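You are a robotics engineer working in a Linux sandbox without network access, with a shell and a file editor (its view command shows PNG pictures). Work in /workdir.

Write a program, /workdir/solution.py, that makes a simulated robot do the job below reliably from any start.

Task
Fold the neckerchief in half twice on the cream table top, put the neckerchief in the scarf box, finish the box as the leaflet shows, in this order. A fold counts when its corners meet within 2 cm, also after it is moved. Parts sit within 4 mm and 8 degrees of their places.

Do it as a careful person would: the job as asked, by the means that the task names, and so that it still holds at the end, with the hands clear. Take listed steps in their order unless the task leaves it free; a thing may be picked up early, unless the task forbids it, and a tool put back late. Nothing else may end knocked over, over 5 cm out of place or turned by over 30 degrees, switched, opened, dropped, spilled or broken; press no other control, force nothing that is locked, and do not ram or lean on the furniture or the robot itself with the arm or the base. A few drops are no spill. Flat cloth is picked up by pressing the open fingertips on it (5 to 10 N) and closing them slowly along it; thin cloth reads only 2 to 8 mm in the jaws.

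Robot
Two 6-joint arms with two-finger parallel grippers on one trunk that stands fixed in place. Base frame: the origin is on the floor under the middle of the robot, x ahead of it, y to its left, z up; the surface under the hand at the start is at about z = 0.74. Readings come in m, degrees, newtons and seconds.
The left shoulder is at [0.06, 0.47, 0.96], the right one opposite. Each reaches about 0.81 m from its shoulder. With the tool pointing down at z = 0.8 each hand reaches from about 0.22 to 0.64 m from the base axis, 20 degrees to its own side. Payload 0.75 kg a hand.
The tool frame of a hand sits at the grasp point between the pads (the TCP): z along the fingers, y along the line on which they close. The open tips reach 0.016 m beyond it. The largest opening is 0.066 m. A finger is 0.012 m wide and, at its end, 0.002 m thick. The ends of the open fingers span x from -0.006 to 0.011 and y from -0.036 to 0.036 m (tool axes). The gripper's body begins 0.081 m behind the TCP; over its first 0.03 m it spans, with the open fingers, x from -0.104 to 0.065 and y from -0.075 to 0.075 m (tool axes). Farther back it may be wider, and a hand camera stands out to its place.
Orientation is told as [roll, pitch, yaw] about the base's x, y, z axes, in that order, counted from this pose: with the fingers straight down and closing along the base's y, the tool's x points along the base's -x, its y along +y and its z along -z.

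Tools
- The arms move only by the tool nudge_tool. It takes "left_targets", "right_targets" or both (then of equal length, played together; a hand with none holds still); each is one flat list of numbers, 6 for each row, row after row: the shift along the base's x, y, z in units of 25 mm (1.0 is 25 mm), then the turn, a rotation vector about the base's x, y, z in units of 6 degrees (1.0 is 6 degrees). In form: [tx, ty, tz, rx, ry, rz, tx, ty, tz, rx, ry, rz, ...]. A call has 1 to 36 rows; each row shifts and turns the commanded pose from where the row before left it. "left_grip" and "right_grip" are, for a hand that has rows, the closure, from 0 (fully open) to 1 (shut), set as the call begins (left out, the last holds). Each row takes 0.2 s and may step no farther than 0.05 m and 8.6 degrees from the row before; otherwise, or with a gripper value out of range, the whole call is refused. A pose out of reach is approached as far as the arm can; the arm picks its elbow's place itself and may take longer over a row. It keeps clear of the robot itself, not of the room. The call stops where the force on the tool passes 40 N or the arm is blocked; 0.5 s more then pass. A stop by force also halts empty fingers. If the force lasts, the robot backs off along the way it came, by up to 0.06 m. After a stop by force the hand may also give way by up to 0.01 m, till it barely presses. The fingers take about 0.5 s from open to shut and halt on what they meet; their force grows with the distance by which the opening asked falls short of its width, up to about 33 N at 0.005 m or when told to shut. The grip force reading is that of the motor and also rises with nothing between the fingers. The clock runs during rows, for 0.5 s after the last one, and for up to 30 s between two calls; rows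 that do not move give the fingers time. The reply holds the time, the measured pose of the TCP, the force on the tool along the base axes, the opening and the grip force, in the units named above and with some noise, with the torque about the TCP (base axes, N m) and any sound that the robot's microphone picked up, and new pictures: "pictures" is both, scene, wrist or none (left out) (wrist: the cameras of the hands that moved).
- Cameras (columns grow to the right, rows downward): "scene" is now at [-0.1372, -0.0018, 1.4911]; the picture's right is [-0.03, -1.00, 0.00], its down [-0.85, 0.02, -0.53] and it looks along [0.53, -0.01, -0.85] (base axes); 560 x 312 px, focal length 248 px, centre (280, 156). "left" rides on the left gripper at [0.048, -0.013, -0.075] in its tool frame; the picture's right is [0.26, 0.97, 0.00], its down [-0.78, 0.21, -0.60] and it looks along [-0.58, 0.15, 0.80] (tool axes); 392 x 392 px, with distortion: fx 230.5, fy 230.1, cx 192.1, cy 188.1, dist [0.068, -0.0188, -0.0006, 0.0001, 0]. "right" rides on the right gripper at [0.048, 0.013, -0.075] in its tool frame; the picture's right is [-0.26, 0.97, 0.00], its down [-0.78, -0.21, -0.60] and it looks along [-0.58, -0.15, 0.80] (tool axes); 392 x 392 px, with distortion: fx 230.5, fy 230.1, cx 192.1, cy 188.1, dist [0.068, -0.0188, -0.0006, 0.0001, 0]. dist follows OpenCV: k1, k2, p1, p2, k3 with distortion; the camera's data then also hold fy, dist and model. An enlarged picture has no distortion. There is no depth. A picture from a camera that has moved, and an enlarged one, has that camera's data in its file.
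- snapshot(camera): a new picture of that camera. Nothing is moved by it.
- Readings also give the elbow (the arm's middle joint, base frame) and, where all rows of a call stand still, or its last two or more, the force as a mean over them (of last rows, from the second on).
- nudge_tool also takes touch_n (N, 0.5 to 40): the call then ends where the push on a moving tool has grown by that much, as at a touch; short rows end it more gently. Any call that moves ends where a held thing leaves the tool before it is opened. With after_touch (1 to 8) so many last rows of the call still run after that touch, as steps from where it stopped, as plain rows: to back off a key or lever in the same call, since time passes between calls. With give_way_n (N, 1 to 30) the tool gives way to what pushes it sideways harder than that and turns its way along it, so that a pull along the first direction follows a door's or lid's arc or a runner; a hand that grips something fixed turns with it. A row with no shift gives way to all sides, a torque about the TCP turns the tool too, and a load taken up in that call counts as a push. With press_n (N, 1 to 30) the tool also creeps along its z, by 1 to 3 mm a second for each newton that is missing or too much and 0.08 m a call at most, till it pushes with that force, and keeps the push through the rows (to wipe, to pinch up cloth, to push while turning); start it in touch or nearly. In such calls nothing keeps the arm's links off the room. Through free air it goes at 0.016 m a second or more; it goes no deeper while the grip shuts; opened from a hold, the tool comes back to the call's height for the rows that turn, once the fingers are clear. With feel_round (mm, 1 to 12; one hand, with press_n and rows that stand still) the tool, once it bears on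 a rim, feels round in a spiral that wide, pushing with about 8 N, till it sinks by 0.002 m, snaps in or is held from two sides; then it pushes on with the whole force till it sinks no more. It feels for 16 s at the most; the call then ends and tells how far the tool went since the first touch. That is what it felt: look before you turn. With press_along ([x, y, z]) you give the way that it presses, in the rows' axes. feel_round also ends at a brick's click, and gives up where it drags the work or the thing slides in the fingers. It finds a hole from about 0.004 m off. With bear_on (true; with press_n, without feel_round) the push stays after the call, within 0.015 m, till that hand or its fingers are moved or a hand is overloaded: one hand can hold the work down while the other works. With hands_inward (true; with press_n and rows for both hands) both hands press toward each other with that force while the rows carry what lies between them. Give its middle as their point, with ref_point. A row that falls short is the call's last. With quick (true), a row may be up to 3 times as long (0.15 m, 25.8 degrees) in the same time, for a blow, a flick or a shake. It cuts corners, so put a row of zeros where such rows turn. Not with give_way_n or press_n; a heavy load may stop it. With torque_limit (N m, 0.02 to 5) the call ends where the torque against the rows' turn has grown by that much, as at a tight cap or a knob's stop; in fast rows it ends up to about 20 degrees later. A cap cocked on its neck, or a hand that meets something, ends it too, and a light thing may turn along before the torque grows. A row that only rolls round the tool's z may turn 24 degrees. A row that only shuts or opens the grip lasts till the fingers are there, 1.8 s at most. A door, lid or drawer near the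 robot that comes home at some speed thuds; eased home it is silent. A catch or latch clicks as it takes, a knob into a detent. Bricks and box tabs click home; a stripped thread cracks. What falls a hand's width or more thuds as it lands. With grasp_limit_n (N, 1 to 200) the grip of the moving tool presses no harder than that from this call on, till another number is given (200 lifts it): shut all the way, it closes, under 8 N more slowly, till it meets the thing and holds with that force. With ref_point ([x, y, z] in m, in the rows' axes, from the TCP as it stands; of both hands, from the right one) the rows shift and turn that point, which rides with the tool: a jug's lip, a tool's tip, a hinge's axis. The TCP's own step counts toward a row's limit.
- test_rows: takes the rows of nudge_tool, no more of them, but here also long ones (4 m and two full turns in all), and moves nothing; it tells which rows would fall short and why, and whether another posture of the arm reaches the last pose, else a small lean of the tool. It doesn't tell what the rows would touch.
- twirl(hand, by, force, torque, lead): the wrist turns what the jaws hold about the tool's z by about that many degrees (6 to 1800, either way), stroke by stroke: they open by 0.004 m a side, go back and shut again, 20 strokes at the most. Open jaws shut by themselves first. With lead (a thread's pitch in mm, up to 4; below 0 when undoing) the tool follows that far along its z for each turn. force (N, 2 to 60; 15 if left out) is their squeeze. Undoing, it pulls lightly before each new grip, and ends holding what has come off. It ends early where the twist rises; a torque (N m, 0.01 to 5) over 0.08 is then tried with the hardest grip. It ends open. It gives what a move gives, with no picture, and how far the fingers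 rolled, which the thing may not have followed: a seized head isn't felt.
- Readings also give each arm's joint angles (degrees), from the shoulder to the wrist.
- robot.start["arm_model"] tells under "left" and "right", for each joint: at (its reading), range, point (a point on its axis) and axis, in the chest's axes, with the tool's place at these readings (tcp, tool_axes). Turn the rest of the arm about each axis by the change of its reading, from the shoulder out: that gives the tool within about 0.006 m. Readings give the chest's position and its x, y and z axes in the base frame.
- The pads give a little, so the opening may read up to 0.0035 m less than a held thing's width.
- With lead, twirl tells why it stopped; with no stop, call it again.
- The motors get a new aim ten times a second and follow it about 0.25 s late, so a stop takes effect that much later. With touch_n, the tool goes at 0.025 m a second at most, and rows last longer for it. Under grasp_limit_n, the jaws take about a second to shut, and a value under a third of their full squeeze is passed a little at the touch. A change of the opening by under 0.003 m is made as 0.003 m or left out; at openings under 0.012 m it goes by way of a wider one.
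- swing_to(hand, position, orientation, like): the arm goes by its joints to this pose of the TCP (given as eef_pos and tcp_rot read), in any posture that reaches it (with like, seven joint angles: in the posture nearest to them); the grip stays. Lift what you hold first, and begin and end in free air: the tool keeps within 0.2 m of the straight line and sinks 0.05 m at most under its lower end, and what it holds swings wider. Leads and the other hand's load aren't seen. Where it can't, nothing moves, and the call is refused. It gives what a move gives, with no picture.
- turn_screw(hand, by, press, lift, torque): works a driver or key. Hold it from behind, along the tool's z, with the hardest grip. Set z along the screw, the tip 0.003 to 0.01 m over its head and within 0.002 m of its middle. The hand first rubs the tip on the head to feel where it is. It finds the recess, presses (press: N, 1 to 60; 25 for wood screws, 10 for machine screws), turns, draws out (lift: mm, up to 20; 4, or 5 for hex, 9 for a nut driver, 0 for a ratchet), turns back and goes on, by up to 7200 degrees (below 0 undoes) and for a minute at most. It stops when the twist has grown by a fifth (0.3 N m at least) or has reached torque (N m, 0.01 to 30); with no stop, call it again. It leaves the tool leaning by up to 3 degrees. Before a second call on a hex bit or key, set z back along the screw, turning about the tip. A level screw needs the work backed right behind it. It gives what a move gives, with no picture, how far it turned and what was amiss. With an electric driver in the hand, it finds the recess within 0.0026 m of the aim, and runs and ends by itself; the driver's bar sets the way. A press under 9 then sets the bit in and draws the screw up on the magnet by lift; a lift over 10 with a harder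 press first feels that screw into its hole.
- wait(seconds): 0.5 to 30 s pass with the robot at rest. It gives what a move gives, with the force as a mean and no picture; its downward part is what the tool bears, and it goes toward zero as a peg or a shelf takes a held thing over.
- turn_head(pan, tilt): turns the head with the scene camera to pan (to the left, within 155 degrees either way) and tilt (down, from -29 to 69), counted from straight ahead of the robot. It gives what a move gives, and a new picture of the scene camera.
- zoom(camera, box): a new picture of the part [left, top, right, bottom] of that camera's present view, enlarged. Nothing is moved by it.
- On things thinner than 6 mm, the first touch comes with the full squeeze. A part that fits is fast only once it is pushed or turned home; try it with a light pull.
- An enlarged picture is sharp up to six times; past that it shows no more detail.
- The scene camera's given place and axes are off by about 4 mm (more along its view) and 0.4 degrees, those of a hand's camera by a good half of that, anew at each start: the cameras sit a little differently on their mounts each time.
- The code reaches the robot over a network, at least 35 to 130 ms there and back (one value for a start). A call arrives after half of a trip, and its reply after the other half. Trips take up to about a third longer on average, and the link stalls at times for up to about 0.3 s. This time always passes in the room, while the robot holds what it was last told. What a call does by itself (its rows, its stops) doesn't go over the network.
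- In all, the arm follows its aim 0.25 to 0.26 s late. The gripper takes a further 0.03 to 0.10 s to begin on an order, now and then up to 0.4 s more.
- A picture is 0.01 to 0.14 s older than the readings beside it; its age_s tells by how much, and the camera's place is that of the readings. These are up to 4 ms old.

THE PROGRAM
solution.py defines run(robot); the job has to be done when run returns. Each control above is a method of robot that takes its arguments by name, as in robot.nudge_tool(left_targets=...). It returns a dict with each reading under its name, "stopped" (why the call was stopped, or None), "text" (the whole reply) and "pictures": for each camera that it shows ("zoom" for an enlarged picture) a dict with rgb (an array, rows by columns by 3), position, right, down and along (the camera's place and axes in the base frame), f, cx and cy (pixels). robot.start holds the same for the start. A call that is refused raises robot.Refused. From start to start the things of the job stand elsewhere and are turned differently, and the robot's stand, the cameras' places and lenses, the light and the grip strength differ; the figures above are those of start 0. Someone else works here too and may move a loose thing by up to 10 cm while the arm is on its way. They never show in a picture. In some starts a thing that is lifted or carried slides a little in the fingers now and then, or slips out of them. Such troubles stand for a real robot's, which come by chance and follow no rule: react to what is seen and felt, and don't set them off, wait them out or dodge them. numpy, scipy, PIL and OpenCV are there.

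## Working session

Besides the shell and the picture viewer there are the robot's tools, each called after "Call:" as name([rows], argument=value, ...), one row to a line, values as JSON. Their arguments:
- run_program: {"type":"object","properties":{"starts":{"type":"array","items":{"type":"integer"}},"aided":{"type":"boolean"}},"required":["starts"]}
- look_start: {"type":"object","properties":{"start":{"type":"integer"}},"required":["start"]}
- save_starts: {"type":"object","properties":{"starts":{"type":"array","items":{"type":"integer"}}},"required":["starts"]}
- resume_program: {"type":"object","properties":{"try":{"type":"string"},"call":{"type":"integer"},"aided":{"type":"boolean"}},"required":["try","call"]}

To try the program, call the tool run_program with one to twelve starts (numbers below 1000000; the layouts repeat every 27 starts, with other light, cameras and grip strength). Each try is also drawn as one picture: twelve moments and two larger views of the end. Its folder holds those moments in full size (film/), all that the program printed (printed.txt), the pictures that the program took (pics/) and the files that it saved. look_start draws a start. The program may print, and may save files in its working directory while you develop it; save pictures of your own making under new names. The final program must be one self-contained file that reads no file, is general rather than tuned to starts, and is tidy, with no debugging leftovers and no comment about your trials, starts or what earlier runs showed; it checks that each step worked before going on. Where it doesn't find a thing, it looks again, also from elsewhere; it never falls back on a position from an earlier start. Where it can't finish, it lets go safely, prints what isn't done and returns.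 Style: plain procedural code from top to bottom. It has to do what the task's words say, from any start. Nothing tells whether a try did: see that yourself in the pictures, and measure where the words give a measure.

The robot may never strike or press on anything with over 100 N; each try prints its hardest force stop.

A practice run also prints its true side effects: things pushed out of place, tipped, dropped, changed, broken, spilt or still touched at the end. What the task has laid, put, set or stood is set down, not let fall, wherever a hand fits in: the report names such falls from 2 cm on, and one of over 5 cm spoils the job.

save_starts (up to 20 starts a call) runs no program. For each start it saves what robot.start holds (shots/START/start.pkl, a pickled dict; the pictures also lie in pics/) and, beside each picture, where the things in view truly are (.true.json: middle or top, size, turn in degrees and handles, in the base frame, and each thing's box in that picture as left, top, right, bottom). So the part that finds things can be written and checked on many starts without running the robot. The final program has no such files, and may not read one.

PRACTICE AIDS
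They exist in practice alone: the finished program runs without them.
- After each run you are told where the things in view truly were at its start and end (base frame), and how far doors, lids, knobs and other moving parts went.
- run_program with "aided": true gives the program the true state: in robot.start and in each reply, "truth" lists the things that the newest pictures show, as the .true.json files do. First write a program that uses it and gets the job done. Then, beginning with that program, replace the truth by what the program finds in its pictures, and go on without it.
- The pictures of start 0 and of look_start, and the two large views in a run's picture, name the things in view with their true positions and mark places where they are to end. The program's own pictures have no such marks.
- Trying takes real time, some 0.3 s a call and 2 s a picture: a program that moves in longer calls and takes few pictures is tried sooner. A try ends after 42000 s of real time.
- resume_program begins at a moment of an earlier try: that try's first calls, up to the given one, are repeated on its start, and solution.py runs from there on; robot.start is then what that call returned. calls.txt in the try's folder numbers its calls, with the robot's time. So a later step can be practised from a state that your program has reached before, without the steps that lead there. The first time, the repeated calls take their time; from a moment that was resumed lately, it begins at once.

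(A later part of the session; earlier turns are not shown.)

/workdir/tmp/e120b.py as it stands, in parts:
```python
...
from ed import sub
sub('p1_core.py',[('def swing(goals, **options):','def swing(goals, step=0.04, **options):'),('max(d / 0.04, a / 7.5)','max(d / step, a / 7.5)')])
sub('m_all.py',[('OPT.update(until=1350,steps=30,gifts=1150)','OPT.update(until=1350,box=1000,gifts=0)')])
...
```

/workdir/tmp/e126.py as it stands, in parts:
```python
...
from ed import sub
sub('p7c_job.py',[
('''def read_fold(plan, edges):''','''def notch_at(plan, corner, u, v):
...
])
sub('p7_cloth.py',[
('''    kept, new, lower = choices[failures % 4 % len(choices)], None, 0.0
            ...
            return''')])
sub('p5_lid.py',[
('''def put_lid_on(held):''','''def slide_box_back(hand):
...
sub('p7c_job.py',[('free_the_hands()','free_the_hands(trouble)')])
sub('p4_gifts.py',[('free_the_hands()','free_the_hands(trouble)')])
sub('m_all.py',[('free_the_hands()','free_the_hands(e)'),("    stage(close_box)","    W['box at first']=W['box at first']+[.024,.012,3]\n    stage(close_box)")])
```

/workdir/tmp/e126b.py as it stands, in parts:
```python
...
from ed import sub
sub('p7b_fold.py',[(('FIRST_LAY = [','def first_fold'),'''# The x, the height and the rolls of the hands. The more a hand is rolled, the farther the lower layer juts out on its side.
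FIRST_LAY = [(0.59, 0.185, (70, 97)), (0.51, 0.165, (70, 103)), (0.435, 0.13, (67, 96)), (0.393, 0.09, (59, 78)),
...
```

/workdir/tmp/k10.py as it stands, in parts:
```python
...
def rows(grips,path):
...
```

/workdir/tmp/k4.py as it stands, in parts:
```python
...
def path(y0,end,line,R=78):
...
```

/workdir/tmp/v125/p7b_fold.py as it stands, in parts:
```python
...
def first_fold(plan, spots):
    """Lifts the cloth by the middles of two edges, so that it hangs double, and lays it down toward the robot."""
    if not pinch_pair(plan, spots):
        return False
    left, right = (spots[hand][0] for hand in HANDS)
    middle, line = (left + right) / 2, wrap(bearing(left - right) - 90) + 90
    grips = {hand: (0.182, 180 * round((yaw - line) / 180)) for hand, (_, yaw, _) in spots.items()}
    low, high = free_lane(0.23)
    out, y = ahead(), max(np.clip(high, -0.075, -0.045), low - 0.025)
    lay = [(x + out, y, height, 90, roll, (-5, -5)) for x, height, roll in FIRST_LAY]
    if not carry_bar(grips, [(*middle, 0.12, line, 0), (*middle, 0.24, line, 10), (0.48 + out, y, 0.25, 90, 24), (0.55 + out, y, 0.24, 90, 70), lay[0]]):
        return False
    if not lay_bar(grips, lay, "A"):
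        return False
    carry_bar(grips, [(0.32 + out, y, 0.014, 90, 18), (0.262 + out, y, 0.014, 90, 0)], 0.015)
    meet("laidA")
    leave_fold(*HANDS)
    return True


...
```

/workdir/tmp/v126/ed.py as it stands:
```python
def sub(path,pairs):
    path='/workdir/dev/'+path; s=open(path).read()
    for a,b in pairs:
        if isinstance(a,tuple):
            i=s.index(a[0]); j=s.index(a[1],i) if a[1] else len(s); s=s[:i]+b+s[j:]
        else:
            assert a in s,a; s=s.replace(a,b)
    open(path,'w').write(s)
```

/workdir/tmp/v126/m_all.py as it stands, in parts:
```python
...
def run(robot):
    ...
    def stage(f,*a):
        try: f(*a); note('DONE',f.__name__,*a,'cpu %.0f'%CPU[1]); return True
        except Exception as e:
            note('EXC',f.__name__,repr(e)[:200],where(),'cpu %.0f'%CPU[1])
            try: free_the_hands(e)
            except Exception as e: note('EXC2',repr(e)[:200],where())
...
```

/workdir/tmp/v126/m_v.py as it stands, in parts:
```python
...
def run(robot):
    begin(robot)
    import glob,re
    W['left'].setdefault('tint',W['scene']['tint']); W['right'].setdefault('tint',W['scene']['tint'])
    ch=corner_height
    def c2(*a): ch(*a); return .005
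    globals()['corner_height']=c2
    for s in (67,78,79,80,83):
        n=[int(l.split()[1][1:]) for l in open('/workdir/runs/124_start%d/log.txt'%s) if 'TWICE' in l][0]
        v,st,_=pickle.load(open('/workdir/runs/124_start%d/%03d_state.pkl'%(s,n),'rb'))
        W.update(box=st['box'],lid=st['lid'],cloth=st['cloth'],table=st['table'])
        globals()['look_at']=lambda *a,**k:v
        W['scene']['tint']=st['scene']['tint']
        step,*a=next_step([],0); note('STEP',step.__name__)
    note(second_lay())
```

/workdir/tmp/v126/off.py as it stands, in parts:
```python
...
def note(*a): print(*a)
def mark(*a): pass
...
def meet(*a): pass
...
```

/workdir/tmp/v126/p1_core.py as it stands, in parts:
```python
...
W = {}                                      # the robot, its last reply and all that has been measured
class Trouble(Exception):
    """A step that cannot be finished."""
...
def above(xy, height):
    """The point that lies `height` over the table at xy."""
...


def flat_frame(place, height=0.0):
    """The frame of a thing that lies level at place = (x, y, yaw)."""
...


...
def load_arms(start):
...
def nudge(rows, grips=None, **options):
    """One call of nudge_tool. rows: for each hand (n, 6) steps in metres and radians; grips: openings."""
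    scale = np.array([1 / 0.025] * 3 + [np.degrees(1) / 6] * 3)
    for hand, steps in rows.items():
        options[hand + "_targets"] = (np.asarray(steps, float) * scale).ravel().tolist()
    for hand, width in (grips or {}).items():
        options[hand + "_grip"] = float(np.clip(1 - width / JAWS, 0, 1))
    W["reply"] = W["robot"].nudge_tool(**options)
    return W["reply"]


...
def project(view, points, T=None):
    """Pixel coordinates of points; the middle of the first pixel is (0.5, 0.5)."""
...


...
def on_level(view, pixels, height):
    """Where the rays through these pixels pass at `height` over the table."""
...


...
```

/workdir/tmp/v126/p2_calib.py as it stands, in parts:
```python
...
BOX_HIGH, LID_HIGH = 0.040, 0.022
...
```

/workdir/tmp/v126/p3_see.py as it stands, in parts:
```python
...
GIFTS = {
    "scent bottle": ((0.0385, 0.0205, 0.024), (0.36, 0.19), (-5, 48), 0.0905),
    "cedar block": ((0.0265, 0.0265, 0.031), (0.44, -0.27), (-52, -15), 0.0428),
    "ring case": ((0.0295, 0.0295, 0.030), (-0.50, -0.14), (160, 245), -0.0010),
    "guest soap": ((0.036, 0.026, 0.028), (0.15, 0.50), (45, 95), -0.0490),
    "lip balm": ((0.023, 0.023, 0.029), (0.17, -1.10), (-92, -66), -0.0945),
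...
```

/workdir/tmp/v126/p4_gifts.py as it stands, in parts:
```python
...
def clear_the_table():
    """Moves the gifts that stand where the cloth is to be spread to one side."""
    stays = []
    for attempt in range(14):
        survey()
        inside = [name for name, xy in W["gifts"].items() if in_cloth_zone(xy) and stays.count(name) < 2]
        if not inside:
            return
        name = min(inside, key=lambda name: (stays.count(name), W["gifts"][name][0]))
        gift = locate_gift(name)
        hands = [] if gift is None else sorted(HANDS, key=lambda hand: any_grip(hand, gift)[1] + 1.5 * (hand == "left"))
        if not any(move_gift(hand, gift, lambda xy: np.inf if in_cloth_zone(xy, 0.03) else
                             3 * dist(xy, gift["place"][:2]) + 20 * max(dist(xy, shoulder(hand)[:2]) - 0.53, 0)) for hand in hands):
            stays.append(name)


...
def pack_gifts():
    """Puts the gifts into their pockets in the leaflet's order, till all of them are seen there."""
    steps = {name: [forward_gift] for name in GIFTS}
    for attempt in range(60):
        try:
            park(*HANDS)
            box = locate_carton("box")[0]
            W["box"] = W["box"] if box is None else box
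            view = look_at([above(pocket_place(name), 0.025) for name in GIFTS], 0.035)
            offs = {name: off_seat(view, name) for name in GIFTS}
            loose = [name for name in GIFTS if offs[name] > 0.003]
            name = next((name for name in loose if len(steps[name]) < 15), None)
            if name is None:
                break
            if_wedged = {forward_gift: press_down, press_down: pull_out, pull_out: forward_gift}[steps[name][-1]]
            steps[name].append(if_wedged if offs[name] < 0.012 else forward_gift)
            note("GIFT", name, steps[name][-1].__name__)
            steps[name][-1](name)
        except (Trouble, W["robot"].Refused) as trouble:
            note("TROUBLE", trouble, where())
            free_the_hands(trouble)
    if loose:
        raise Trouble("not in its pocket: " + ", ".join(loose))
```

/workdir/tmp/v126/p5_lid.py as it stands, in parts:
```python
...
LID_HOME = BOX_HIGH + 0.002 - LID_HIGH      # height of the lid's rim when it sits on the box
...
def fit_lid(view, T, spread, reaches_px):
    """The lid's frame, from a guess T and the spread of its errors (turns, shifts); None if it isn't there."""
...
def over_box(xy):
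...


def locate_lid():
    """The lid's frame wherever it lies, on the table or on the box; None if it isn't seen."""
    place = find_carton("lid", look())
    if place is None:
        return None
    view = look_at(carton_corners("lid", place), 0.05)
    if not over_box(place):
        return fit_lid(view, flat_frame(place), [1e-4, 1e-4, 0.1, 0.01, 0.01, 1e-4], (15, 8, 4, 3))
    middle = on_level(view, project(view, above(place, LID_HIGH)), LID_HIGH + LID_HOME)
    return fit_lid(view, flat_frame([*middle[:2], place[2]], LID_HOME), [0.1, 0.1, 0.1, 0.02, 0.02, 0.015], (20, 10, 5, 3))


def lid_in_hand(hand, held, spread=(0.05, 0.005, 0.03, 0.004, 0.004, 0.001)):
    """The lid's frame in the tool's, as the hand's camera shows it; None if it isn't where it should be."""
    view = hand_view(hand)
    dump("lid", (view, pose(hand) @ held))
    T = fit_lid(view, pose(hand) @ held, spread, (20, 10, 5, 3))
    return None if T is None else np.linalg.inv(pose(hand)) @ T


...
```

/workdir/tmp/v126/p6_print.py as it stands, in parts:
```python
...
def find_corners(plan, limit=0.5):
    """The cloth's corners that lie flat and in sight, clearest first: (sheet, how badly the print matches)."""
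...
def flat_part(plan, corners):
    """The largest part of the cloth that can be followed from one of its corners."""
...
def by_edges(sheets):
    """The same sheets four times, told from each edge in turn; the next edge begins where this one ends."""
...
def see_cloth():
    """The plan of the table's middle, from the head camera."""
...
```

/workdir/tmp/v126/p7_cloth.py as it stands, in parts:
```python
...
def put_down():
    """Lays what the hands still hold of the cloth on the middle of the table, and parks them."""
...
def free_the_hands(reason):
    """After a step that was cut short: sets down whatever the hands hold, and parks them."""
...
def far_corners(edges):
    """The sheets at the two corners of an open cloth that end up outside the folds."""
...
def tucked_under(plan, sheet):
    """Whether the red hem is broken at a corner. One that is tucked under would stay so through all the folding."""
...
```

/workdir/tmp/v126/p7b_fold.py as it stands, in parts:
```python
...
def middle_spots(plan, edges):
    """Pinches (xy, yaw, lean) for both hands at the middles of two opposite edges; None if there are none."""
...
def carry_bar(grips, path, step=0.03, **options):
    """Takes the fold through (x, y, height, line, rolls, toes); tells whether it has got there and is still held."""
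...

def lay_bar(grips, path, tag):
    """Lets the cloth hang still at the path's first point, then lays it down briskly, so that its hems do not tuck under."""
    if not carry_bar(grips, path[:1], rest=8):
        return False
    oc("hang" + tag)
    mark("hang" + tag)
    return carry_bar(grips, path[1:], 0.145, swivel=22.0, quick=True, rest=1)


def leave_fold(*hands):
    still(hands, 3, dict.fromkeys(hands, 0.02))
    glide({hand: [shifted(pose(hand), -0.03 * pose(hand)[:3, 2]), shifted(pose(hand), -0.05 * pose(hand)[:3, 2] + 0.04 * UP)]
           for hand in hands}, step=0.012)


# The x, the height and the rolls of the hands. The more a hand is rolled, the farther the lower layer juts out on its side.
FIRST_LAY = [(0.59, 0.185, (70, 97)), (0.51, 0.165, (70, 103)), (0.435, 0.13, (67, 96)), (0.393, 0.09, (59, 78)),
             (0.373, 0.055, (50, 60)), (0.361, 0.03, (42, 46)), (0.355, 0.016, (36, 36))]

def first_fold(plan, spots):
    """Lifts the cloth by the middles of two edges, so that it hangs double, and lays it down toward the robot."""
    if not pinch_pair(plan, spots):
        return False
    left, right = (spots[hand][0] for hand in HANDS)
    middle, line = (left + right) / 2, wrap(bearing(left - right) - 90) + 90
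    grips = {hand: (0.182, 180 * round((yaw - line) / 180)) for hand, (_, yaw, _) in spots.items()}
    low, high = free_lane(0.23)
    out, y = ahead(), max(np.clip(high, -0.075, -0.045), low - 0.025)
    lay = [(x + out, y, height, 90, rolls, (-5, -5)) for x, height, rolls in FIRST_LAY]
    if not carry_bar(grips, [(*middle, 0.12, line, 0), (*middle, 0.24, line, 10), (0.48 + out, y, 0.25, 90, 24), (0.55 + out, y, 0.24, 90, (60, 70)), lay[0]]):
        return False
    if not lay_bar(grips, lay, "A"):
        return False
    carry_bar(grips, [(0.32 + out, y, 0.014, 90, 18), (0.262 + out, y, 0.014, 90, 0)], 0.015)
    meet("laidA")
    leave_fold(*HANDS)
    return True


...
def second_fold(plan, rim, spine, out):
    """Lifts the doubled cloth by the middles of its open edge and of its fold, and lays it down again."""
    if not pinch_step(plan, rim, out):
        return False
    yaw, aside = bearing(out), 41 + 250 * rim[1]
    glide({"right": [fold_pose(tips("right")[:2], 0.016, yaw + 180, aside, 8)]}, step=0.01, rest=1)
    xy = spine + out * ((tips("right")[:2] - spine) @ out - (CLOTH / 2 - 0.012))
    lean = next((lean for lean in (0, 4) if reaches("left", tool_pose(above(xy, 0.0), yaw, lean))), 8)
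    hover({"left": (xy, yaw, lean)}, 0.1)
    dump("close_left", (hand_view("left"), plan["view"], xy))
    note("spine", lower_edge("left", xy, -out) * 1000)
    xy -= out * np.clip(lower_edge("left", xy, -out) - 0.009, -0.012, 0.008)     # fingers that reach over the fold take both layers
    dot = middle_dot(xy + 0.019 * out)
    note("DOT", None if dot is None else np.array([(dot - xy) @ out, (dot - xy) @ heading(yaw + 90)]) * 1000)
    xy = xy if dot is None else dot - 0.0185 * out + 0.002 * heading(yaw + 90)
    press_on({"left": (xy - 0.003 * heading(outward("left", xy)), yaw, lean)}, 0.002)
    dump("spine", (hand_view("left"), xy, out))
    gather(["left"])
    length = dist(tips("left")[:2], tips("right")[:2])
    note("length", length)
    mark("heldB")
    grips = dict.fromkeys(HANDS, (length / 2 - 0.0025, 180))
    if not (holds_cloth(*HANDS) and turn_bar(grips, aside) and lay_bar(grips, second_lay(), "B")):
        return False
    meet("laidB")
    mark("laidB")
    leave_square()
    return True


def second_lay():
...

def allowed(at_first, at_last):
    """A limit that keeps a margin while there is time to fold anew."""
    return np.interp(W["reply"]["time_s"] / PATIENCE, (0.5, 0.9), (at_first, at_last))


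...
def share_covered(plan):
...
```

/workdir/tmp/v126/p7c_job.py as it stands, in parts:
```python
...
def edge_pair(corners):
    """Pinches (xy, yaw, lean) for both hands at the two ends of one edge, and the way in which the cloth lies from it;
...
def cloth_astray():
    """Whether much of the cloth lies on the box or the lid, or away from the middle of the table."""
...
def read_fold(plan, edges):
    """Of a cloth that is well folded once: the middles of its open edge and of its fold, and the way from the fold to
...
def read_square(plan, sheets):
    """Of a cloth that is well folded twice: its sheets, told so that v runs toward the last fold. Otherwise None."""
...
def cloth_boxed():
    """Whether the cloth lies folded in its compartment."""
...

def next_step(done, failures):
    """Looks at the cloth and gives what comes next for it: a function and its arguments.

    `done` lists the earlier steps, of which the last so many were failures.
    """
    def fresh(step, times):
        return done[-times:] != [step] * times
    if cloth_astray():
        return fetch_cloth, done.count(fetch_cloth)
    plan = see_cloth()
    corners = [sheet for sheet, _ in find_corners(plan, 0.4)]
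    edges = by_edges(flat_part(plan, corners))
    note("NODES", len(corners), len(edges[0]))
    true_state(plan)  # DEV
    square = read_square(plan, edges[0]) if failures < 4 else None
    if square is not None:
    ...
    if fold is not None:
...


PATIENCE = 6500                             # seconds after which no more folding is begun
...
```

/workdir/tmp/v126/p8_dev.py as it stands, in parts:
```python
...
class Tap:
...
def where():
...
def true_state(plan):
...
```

```bash
cd /workdir; cat > tmp/e127.py <<'E'
import sys; sys.path.insert(0,'/workdir/dev')
from ed import sub
sub('p7b_fold.py',[(('FIRST_LAY = [','def first_fold'),'''FIRST_LAY = [(0.59, 0.185, (93, 98)), (0.51, 0.165, (97, 105)), (0.435, 0.13, (92, 97)), (0.393, 0.09, (76, 78)),
             (0.373, 0.055, (59, 60)), (0.361, 0.03, (46, 46)), (0.355, 0.016, (36, 36))]


'''),('(0.55 + out, y, 0.24, 90, (60, 70)), lay[0]]','(0.55 + out, y, 0.24, 90, 70), lay[0]]'),
('''    if not carry_bar(grips, [(*middle, 0.12, line, 0), (*middle, 0.24, line, 10), (0.48 + out, y, 0.25, 90, 24), (0.55 + out, y, 0.24, 90, 70), lay[0]]):
        return False
    if not lay_bar(grips, lay, "A"):
''','''    up = [(*middle, 0.12, line, 0), (*middle, 0.24, line, 10), (0.48 + out, y, 0.25, 90, 24), (0.55 + out, y, 0.24, 90, 70), lay[0]]
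    if not (carry_bar(grips, up) and lay_bar(grips, lay)):
'''),
(('def lay_bar(','def leave_fold'),'''def lay_bar(grips, path):
    """Lets the cloth hang still at the path's first point, then lays it down briskly, so that its hems do not tuck under."""
    return carry_bar(grips, path[:1], rest=8) and carry_bar(grips, path[1:], 0.145, swivel=22.0, quick=True, rest=1)


'''),('second_lay(), "B")','second_lay())'),
('''def allowed(''','''PATIENCE = 4700                             # seconds after which no more folding is begun


def allowed('''),
])
sub('p1_core.py',[(('    scale = np.array([1 / 0.025] * 3','    for hand, width in (grips'),'''    longest = np.array([[1.995], [1.43]]) * (3 if options.get("quick") else 1)
    for hand, steps in rows.items():
        steps = np.reshape(steps, (-1, 2, 3)) / [[0.025], [np.radians(6)]]
        options[hand + "_targets"] = (steps / np.maximum(np.linalg.norm(steps, axis=2, keepdims=True) / longest, 1)).ravel().tolist()
''')])
sub('p5_lid.py',[(('    if not over_box(place):\n        return fit_lid','def lid_in_hand'),'''    level = None if over_box(place) else fit_lid(view, flat_frame(place), [1e-4, 1e-4, 0.1, 0.01, 0.01, 1e-4], (15, 8, 4, 3))
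    if level is not None:
        return level
    height = LID_HOME * over_box(place)
    middle = on_level(view, project(view, above(place, LID_HIGH)), LID_HIGH + height)
    return fit_lid(view, flat_frame([*middle[:2], place[2]], height), [0.1, 0.1, 0.1, 0.02, 0.02, 0.015], (20, 10, 5, 3))


'''),('except (Trouble, W["robot"].Refused) as','except Exception as')])
sub('p4_gifts.py',[('except (Trouble, W["robot"].Refused) as','except Exception as'),
('''    steps = {name: [forward_gift] for name in GIFTS}
    for attempt in range(60):''','''    steps, loose = {name: [forward_gift] for name in GIFTS}, list(GIFTS)
    for _ in range(60):'''),('''    stays = []
    for attempt in range(14):''','''    stays = []
    for _ in range(14):''')])
sub('p7_cloth.py',[('except (Trouble, W["robot"].Refused) as','except Exception as')])
sub('p7c_job.py',[(('def next_step(',None),'''def next_step(done, failed):
    """Looks at the cloth and gives what comes next for it: a function and its arguments.

    `done` lists the earlier steps, and `failed` those that have failed since the last one that worked.
    """
    def fresh(step, times):
        return done[-times:] != [step] * times
    if cloth_astray() or failed[-2:] == [next_step] * 2:
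        return fetch_cloth, done.count(fetch_cloth)
    plan = see_cloth()
    corners = [sheet for sheet, _ in find_corners(plan, 0.4)]
    edges = by_edges(flat_part(plan, corners))
    note("NODES", len(corners), len(edges[0]))
    true_state(plan)
    square = read_square(plan, edges[0]) if failed.count(box_square) < 4 else None
    if square is not None:
        return box_square, plan, square, done.count(box_square)
    fold = read_fold(plan, edges) if fresh(second_fold, 3) else None
    if fold is not None:
        return second_fold, plan, *fold
    spots = middle_spots(plan, edges) if len(edges[0]) >= 35 and fresh(first_fold, 3) and not W.get("laid away") else None
    if spots is not None and not any(tucked_under(plan, sheet) for sheet in far_corners(edges)):
        return first_fold, plan, spots
    pair = edge_pair(corners) if fresh(spread_by_edge, 6) and failed.count(spread_by_edge) < 3 and share_covered(plan) > 0.62 else None
    if pair is not None:
        return spread_by_edge, plan, *pair, spots is not None
    return spread_from_heap, plan, failed.count(spread_from_heap)


def fold_into_box():
    """Spreads and folds the cloth, anew whenever a fold is not good enough, till it lies folded in the box."""
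    done, failed = [], []
    while len(failed) < 30:
        step = next_step
        try:
            clear_the_table()
            mark("look")
            if cloth_boxed():
                return
            step, *arguments = next_step(done, failed)
            if W["reply"]["time_s"] > PATIENCE and step not in (second_fold, box_square):
                break
            done.append(step)
            note("STEP", step.__name__)
            failed = [] if step(*arguments) else failed + [step]
            put_down()
        except Exception as trouble:
            note("TROUBLE", repr(trouble), where())
            failed.append(step)
            free_the_hands(trouble)
    raise Trouble("the neckerchief is not folded and in the box")


# ---------------------------------------------------------------- the job

def run(robot):
    W.clear()
    W.update(robot=robot, reply=robot.start, table=0.74, scene={"mount": np.eye(4)})
    W["robot"] = Tap(robot)  # DEV
    load_arms(robot.start)
    stages = [(calibrate, "finding the box and its lid"), (fold_into_box, "folding the neckerchief and putting it in the box"),
              (pack_gifts, "putting the gifts in their pockets"), (close_box, "putting the lid on")]
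    for k, (stage, _) in enumerate(stages):
        try:
            stage()
            note("DONE", stage.__name__)
            mark(stage.__name__)
            if stage is pack_gifts: meet("END")  # DEV
        except Exception as trouble:
            note("EXC", repr(trouble), where())
            free_the_hands(trouble)
            print("Not done: " + "; ".join(words for _, words in stages[k:]) + ".")
            return
    print("The neckerchief lies folded in the box, the gifts are in their pockets and the lid is on.")
''')])
E
python3 tmp/e127.py; echo "" > dev/m_none.py; cat dev/p6_print.py; grep -n "OPT" dev/p[1-7]*.py
```

```text
# ---------------------------------------------------------------- reading the neckerchief's print

CLOTH = 0.39                                # length of a side
LYING = 0.002                               # height of the cloth's upper face on the table
CELL = 0.002


def ink_of_print(u, v):
    """The print at the distances u and v from two edges: 1 is white, 0 red and -1 blue."""
    inside = np.minimum(np.minimum(u, CLOTH - u), np.minimum(v, CLOTH - v))
    i, j = np.round((u - CLOTH / 2) / 0.03), np.round((v - CLOTH / 2) / 0.03)
    off = abs(u - CLOTH / 2 - 0.03 * i) + abs(v - CLOTH / 2 - 0.03 * j)
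    dots = np.where((i + j) % 2, off < 0.008, 0.6 * (off < 0.0035)) * (inside > 0.06)
    return dots + (abs(inside - 0.0172) < 0.0033) - 1.0 * (abs(inside - 0.0455) < 0.0055)


def soft_print(blur):
    """The blurred print, one cell a millimetre."""
    if ("print", blur) not in W:
        u, v = (np.mgrid[:round(CLOTH * 1000), :round(CLOTH * 1000)] + 0.5) / 1000
        W["print", blur] = cv2.GaussianBlur(ink_of_print(u, v).astype(np.float32), (0, 0), blur * 1000)
    return W["print", blur]


def cloth_plan(view, low, high, height=LYING, cell=CELL):
    """The inks that a picture shows between two corners of the table, redrawn from above."""
    fine, seen = plan_of(view, low, np.asarray(high) + 1e-6, height, cell / 2)
    red, blue, light = colour(view, fine, 0.5)
    if view["camera"] != "scene":           # the black fingers hide what is behind them
        seen &= cv2.dilate(((light < -1.1) & (red < 0.3) & (blue < 0.3)).astype(np.uint8), np.ones((5, 5))) == 0
    ink = np.clip((0.8 - red) / 0.6, 0, 1) * np.clip((0.28 - blue) / 0.08, -1, 1)
    rows, columns = np.array(ink.shape) // 2 * 2
    ink, red, seen = (cv2.resize(part[:rows, :columns].astype(np.float32), (columns // 2, rows // 2), interpolation=cv2.INTER_AREA)
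                      for part in (ink * seen, cloth_red(view, fine) & seen, seen))
    return {"ink": ink, "red": red > 0.5, "seen": seen > 0.9, "low": np.asarray(low) + cell / 4, "cell": cell}


def plan_sample(plan, image, points):
    """The values of an image that is laid out like the plan, at these points of the table."""
    return map_coordinates(image.astype(np.float32, copy=False), np.moveaxis((points - plan["low"]) / plan["cell"], -1, 0), order=1)


def plan_at(plan, points, blur):
    """The blurred ink at these points of the table, and how well they are seen."""
    if blur not in plan:
        plan[blur] = [cv2.GaussianBlur(plan[part].astype(np.float32), (0, 0), blur / plan["cell"]) for part in ("ink", "seen")]
    return [plan_sample(plan, part, points) for part in plan[blur]]


def print_misses(plan, sheet, uv, blur):
    """How the plan differs from the print at the cloth points uv, laid out by sheet = (corner, way of u, way of v)."""
    ink, seen = plan_at(plan, on_sheet(sheet, uv), blur)
    due = map_coordinates(soft_print(blur + 0.0003), uv.T * 1000 - 0.5, order=1, mode="nearest")
    return (ink - seen * due) / max(np.linalg.norm(seen * due), 1e-3) + (seen.mean() < 0.4) / np.sqrt(len(uv))


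def on_sheet(sheet, uv):
    return sheet[0] + np.asarray(uv, float) @ sheet[1:]


def patch(u_range, v_range):
    return np.mgrid[u_range[0]:u_range[1]:0.0025, v_range[0]:v_range[1]:0.0025].reshape(2, -1).T


def fit_print(plan, sheet, uv, blurs=(0.003, 0.0015)):
    """Shifts, turns and shears the sheet till its print matches the plan at uv; gives it with what is left over."""
    middle = uv.mean(0)

    def laid(x):
        ways = np.array([heading(x[2]) * x[4], heading(x[3]) * x[5]])
        return np.vstack([x[:2] - middle @ ways, ways])
    x = guess = np.r_[on_sheet(sheet, middle), bearing(sheet[1]), bearing(sheet[2]), 1.0, 1.0]
    for blur in blurs:
        x = least_squares(lambda x: np.r_[print_misses(plan, laid(x), uv, blur), (x - guess) * [12, 12, 0.008, 0.008, 2, 2]], x,
                          x_scale=[1e-3, 1e-3, 1.0, 1.0, 0.02, 0.02], max_nfev=12).x
    return laid(x), float((print_misses(plan, laid(x), uv, blurs[-1]) ** 2).sum())


CORNER_PATCH = patch((0.006, 0.085), (0.006, 0.085))


def find_corners(plan, limit=0.5):
    """The cloth's corners that lie flat and in sight, clearest first: (sheet, how badly the print matches)."""
    ink = cv2.GaussianBlur(plan["ink"], (0, 0), 0.002 / plan["cell"])
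    reach = int(0.1 / plan["cell"])
    grid = np.stack(np.mgrid[-reach:reach + 1, -reach:reach + 1], -1) * plan["cell"]
    halves = {1: [], -1: []}
    for angle in range(0, 360, 6):
        for side, misses in halves.items():
            u, v = grid @ heading(angle), grid @ heading(angle + 90 * side)
            used = ((v > 0.005) & (v < np.minimum(u, 0.062)) & (u < 0.085)).astype(np.float32)
            due = used * map_coordinates(soft_print(0.0023), [u * 1000, v * 1000], order=1, mode="nearest")
            misses.append(1 + (cv2.filter2D(ink * ink, -1, used) - 2 * cv2.filter2D(ink, -1, due)) / (due ** 2).sum())
    first, second = np.array(halves[1]), np.array(halves[-1])
    both = np.array([first + np.roll(second, -k, 0) + 0.02 * abs(k - 15) for k in range(12, 19)])
    best = both.min((0, 1)) / 2
    fits = []
    while best.min() < limit + 0.25 and len(fits) < 8:
        i, j = np.unravel_index(best.argmin(), best.shape)
        k, angle = np.unravel_index(both[:, :, i, j].argmin(), both.shape[:2])
        sheet = np.array([plan["low"] + plan["cell"] * np.array([i, j]), heading(6 * angle), heading(6 * (angle + 12 + k))])
        fits.append(fit_print(plan, sheet, CORNER_PATCH))
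        cv2.circle(best, (int(j), int(i)), int(0.035 / plan["cell"]), 9.0, -1)
    corners = []
    for sheet, miss in sorted(fits, key=lambda fit: fit[1]):
        if miss < limit and abs(sheet[1] @ sheet[2]) < 0.42 and all(dist(sheet[0], other[0]) > 0.025 for other, _ in corners):
            corners.append((sheet, miss))
    return corners


NODES = np.linspace(0.03, CLOTH - 0.03, 7)  # the print is followed from node to node


def node_patch(node):
    return patch(*np.clip(NODES[list(node), None] + [-0.045, 0.045], [0.006, 0.08], [CLOTH - 0.08, CLOTH - 0.006]))


def follow_print(plan, corner):
    """How the cloth lies as far as its print can be followed from a corner: a sheet for each node (i, j)."""
    sheets, waiting, tried = {}, [(0.0, (0, 0), corner)], []
    while waiting:
        waiting.sort(key=lambda entry: -entry[0])
        _, node, guess = waiting.pop()
        if node in sheets or tried.count(node) > 1:
            continue
        tried.append(node)
        sheet, miss = fit_print(plan, guess, node_patch(node), (0.004, 0.002))
        uv = NODES[list(node)]
        if miss < 0.3 and dist(on_sheet(sheet, uv), on_sheet(guess, uv)) < 0.01 and abs(sheet[1] @ sheet[2]) < 0.45:
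            sheets[node] = sheet
            waiting += [(miss, (node[0] + i, node[1] + j), sheet) for i, j in ((1, 0), (0, 1), (-1, 0), (0, -1))
                        if 0 <= node[0] + i < len(NODES) and 0 <= node[1] + j < len(NODES)]
    return sheets


def flipped(sheet):
    return sheet[[0, 2, 1]]


def flat_part(plan, corners):
    """The largest part of the cloth that can be followed from one of its corners."""
    best = {}
    for corner in corners:
        if all(dist(on_sheet(sheet, NODES[list(node)]), corner[0]) > 0.06 for node, sheet in best.items()):
            best = max(best, follow_print(plan, corner), key=len)
    return best


def by_edges(sheets):
    """The same sheets four times, told from each edge in turn; the next edge begins where this one ends."""
    edges = [sheets]
    for _ in range(3):
        edges.append({(j, len(NODES) - 1 - i): np.array([on_sheet(sheet, (CLOTH, 0)), sheet[2], -sheet[1]])
                      for (i, j), sheet in edges[-1].items()})
    return edges


def cloth_middle():
    """The y on which the cloth is spread: between box and lid, and as nearly ahead of the robot as can be."""
    low, high = free_lane(0.23)
    return float(np.clip(0.0, low, high) if low < high else (low + high) / 2)


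def see_cloth():
    """The plan of the table's middle, from the head camera."""
    low, high = np.array([0.2, cloth_middle() - 0.3]), np.array([0.68, cloth_middle() + 0.3])
    view = look_at([above((x, y), 0.0) for x in (low[0] + 0.02, high[0]) for y in (low[1], high[1])], 0.0)
    plan = cloth_plan(view, low, high)
    plan["view"] = view  # DEV
    return plan


def cloth_outline(plan):
    """The outline of the largest piece of cloth in the plan, as cells and as a filled mask."""
    filled = np.zeros(plan["red"].shape, np.uint8)
    closed = cv2.morphologyEx(plan["red"].astype(np.uint8), cv2.MORPH_CLOSE, cv2.getStructuringElement(cv2.MORPH_ELLIPSE, (11, 11)))
    outlines = cv2.findContours(closed, cv2.RETR_EXTERNAL, cv2.CHAIN_APPROX_NONE)[0]
    if not outlines or max(map(cv2.contourArea, outlines)) * plan["cell"] ** 2 < 0.002:
        raise Trouble("the neckerchief is not in sight")
    outline = max(outlines, key=cv2.contourArea)
    return outline[:, 0, ::-1], cv2.drawContours(filled, [outline], -1, 1, -1)


BORDER_PATCHES = [patch((CLOTH / 2 - 0.026, CLOTH / 2 + 0.026), (0.006, depth)) for depth in (0.036, 0.058)]


def find_borders(plan, worth):
    """The stretches of the outline that are worth something: (sheet with u = CLOTH / 2 there, how badly the hem's print matches)."""
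    outline = plan["low"] + cloth_outline(plan)[0] * plan["cell"]
    borders = []
    for k in (k for k in range(0, len(outline), 6) if worth(outline[k]) > 0):
        along = unit(outline[(k + 9) % len(outline)] - outline[k - 9])
        guess = np.array([outline[k] - CLOTH / 2 * along, along, heading(bearing(along) + 90)])
        sheet, miss = fit_print(plan, guess, BORDER_PATCHES[0])
        if miss < 0.55 and abs((on_sheet(sheet, (CLOTH / 2, 0)) - outline[k]) @ guess[2]) < 0.007:
            borders.append((sheet, miss + 0.4 * min((print_misses(plan, sheet, BORDER_PATCHES[1], 0.002) ** 2).sum(), 0.8)))
        else:
            borders.append((guess, 1.1))
    return borders
dev/p7_cloth.py:288:        if W["reply"]["time_s"] > OPT["until"] + 100: return None  # DEV
```

```bash
cd /workdir && ls dev tmp | head -150 && wc -l dev/p*.py && cat dev/build.py
```

```text
dev:
arm.py
base0.py
build.py
ed.py
m_all.py
m_cal.py
m_g.py
m_look.py
m_none.py
m_t.py
m_t_once.py.txt
m_u.py
m_v.py
m_x.py
m_y.py
mock.py
off.py
p1_core.py
p2_calib.py
p3_see.py
p4_gifts.py
p5_lid.py
p6_print.py
p7_cloth.py
p7b_fold.py
p7c_job.py
p8_dev.py
vis.py
x_util.py

tmp:
a.png
asym.py
aw.py
b.png
ba.py
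bd.py
bm.py
bord.py
bx.py
c.png
c1.py
c2.py
c3.py
c4a.txt
c4b.txt
ch.pkl
ch.py
ch2.py
ch3.py
ch4.py
ch5.py
ch6.py
chain.py
chain2.py
chain3.py
chain4.py
chain5.py
chain6.py
chain7.py
chain8.py
chain9.py
chk.py
cl.py
cl2.py
cn.py
corn.py
corners_117.pkl
corners_118.pkl
corners_119.pkl
corners_122.pkl
corners_123.pkl
cp.pkl
cp.py
cz.py
cz2.py
dr.py
e.py
e1.py
e120.py
e120b.py
e123.py
e124.py
e125.py
e125b.py
e126.py
e126b.py
e127.py
e2.py
e3.py
f1.py
f10.py
f11.py
f12.py
f13.py
f14.py
f15.py
f16.py
f17.py
f18.py
f19.py
f2.py
f20.py
f3.py
f4.py
f5.py
f6.py
f7.py
f8.py
f9.py
fc.py
fc1.py
fc95.txt
fl.py
flat_118.pkl
flat_119.pkl
flat_122.pkl
gifts.py
gl.py
gp.py
gp2.py
gp3.py
gr.py
gr2.py
gs.py
gs2.py
gv.py
hg.py
hg2.py
hist.py
hs.py
hv.py
ic.pkl
ic.py
ih.py
inbox.py
ins.py
k1.py
k10.py
k11.py
k12.py
k13.py
k14.py
k2.py
k3.py
k4.py
k5.py
k6.py
k9.py
   471 dev/p1_core.py
   220 dev/p2_calib.py
   175 dev/p3_see.py
   491 dev/p4_gifts.py
   194 dev/p5_lid.py
   201 dev/p6_print.py
   392 dev/p7_cloth.py
   367 dev/p7b_fold.py
   237 dev/p7c_job.py
    93 dev/p8_dev.py
  2841 total
"""build.py main_file [mark.pkl] : concatenates dev/p*.py + main into solution.py"""
import sys,glob,zlib,base64,pickle
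parts=sorted(glob.glob('/workdir/dev/p[1-7]*.py'))+['/workdir/dev/p8_dev.py']
src=''.join(open(p).read() for p in parts)
st={}
for f in sys.argv[2:]:
    b=open(f,'rb').read(); s,n=pickle.loads(b); print(f.split('/')[-2],'resume at call',n)
    s={k:v for k,v in s.items() if k!='overview'}; s['reply']={k:v for k,v in s['reply'].items() if k!='pictures'}
    st[tuple(s['reply']['left_joint angles'])+(s['reply']['time_s'],)]=base64.b64encode(zlib.compress(pickle.dumps((s,n)))).decode()
src+="STATE = %r\n"%st+open("/workdir/dev/x_util.py").read()+open(sys.argv[1]).read()
compile(src,'solution.py','exec')
open('/workdir/solution.py','w').write(src)
```

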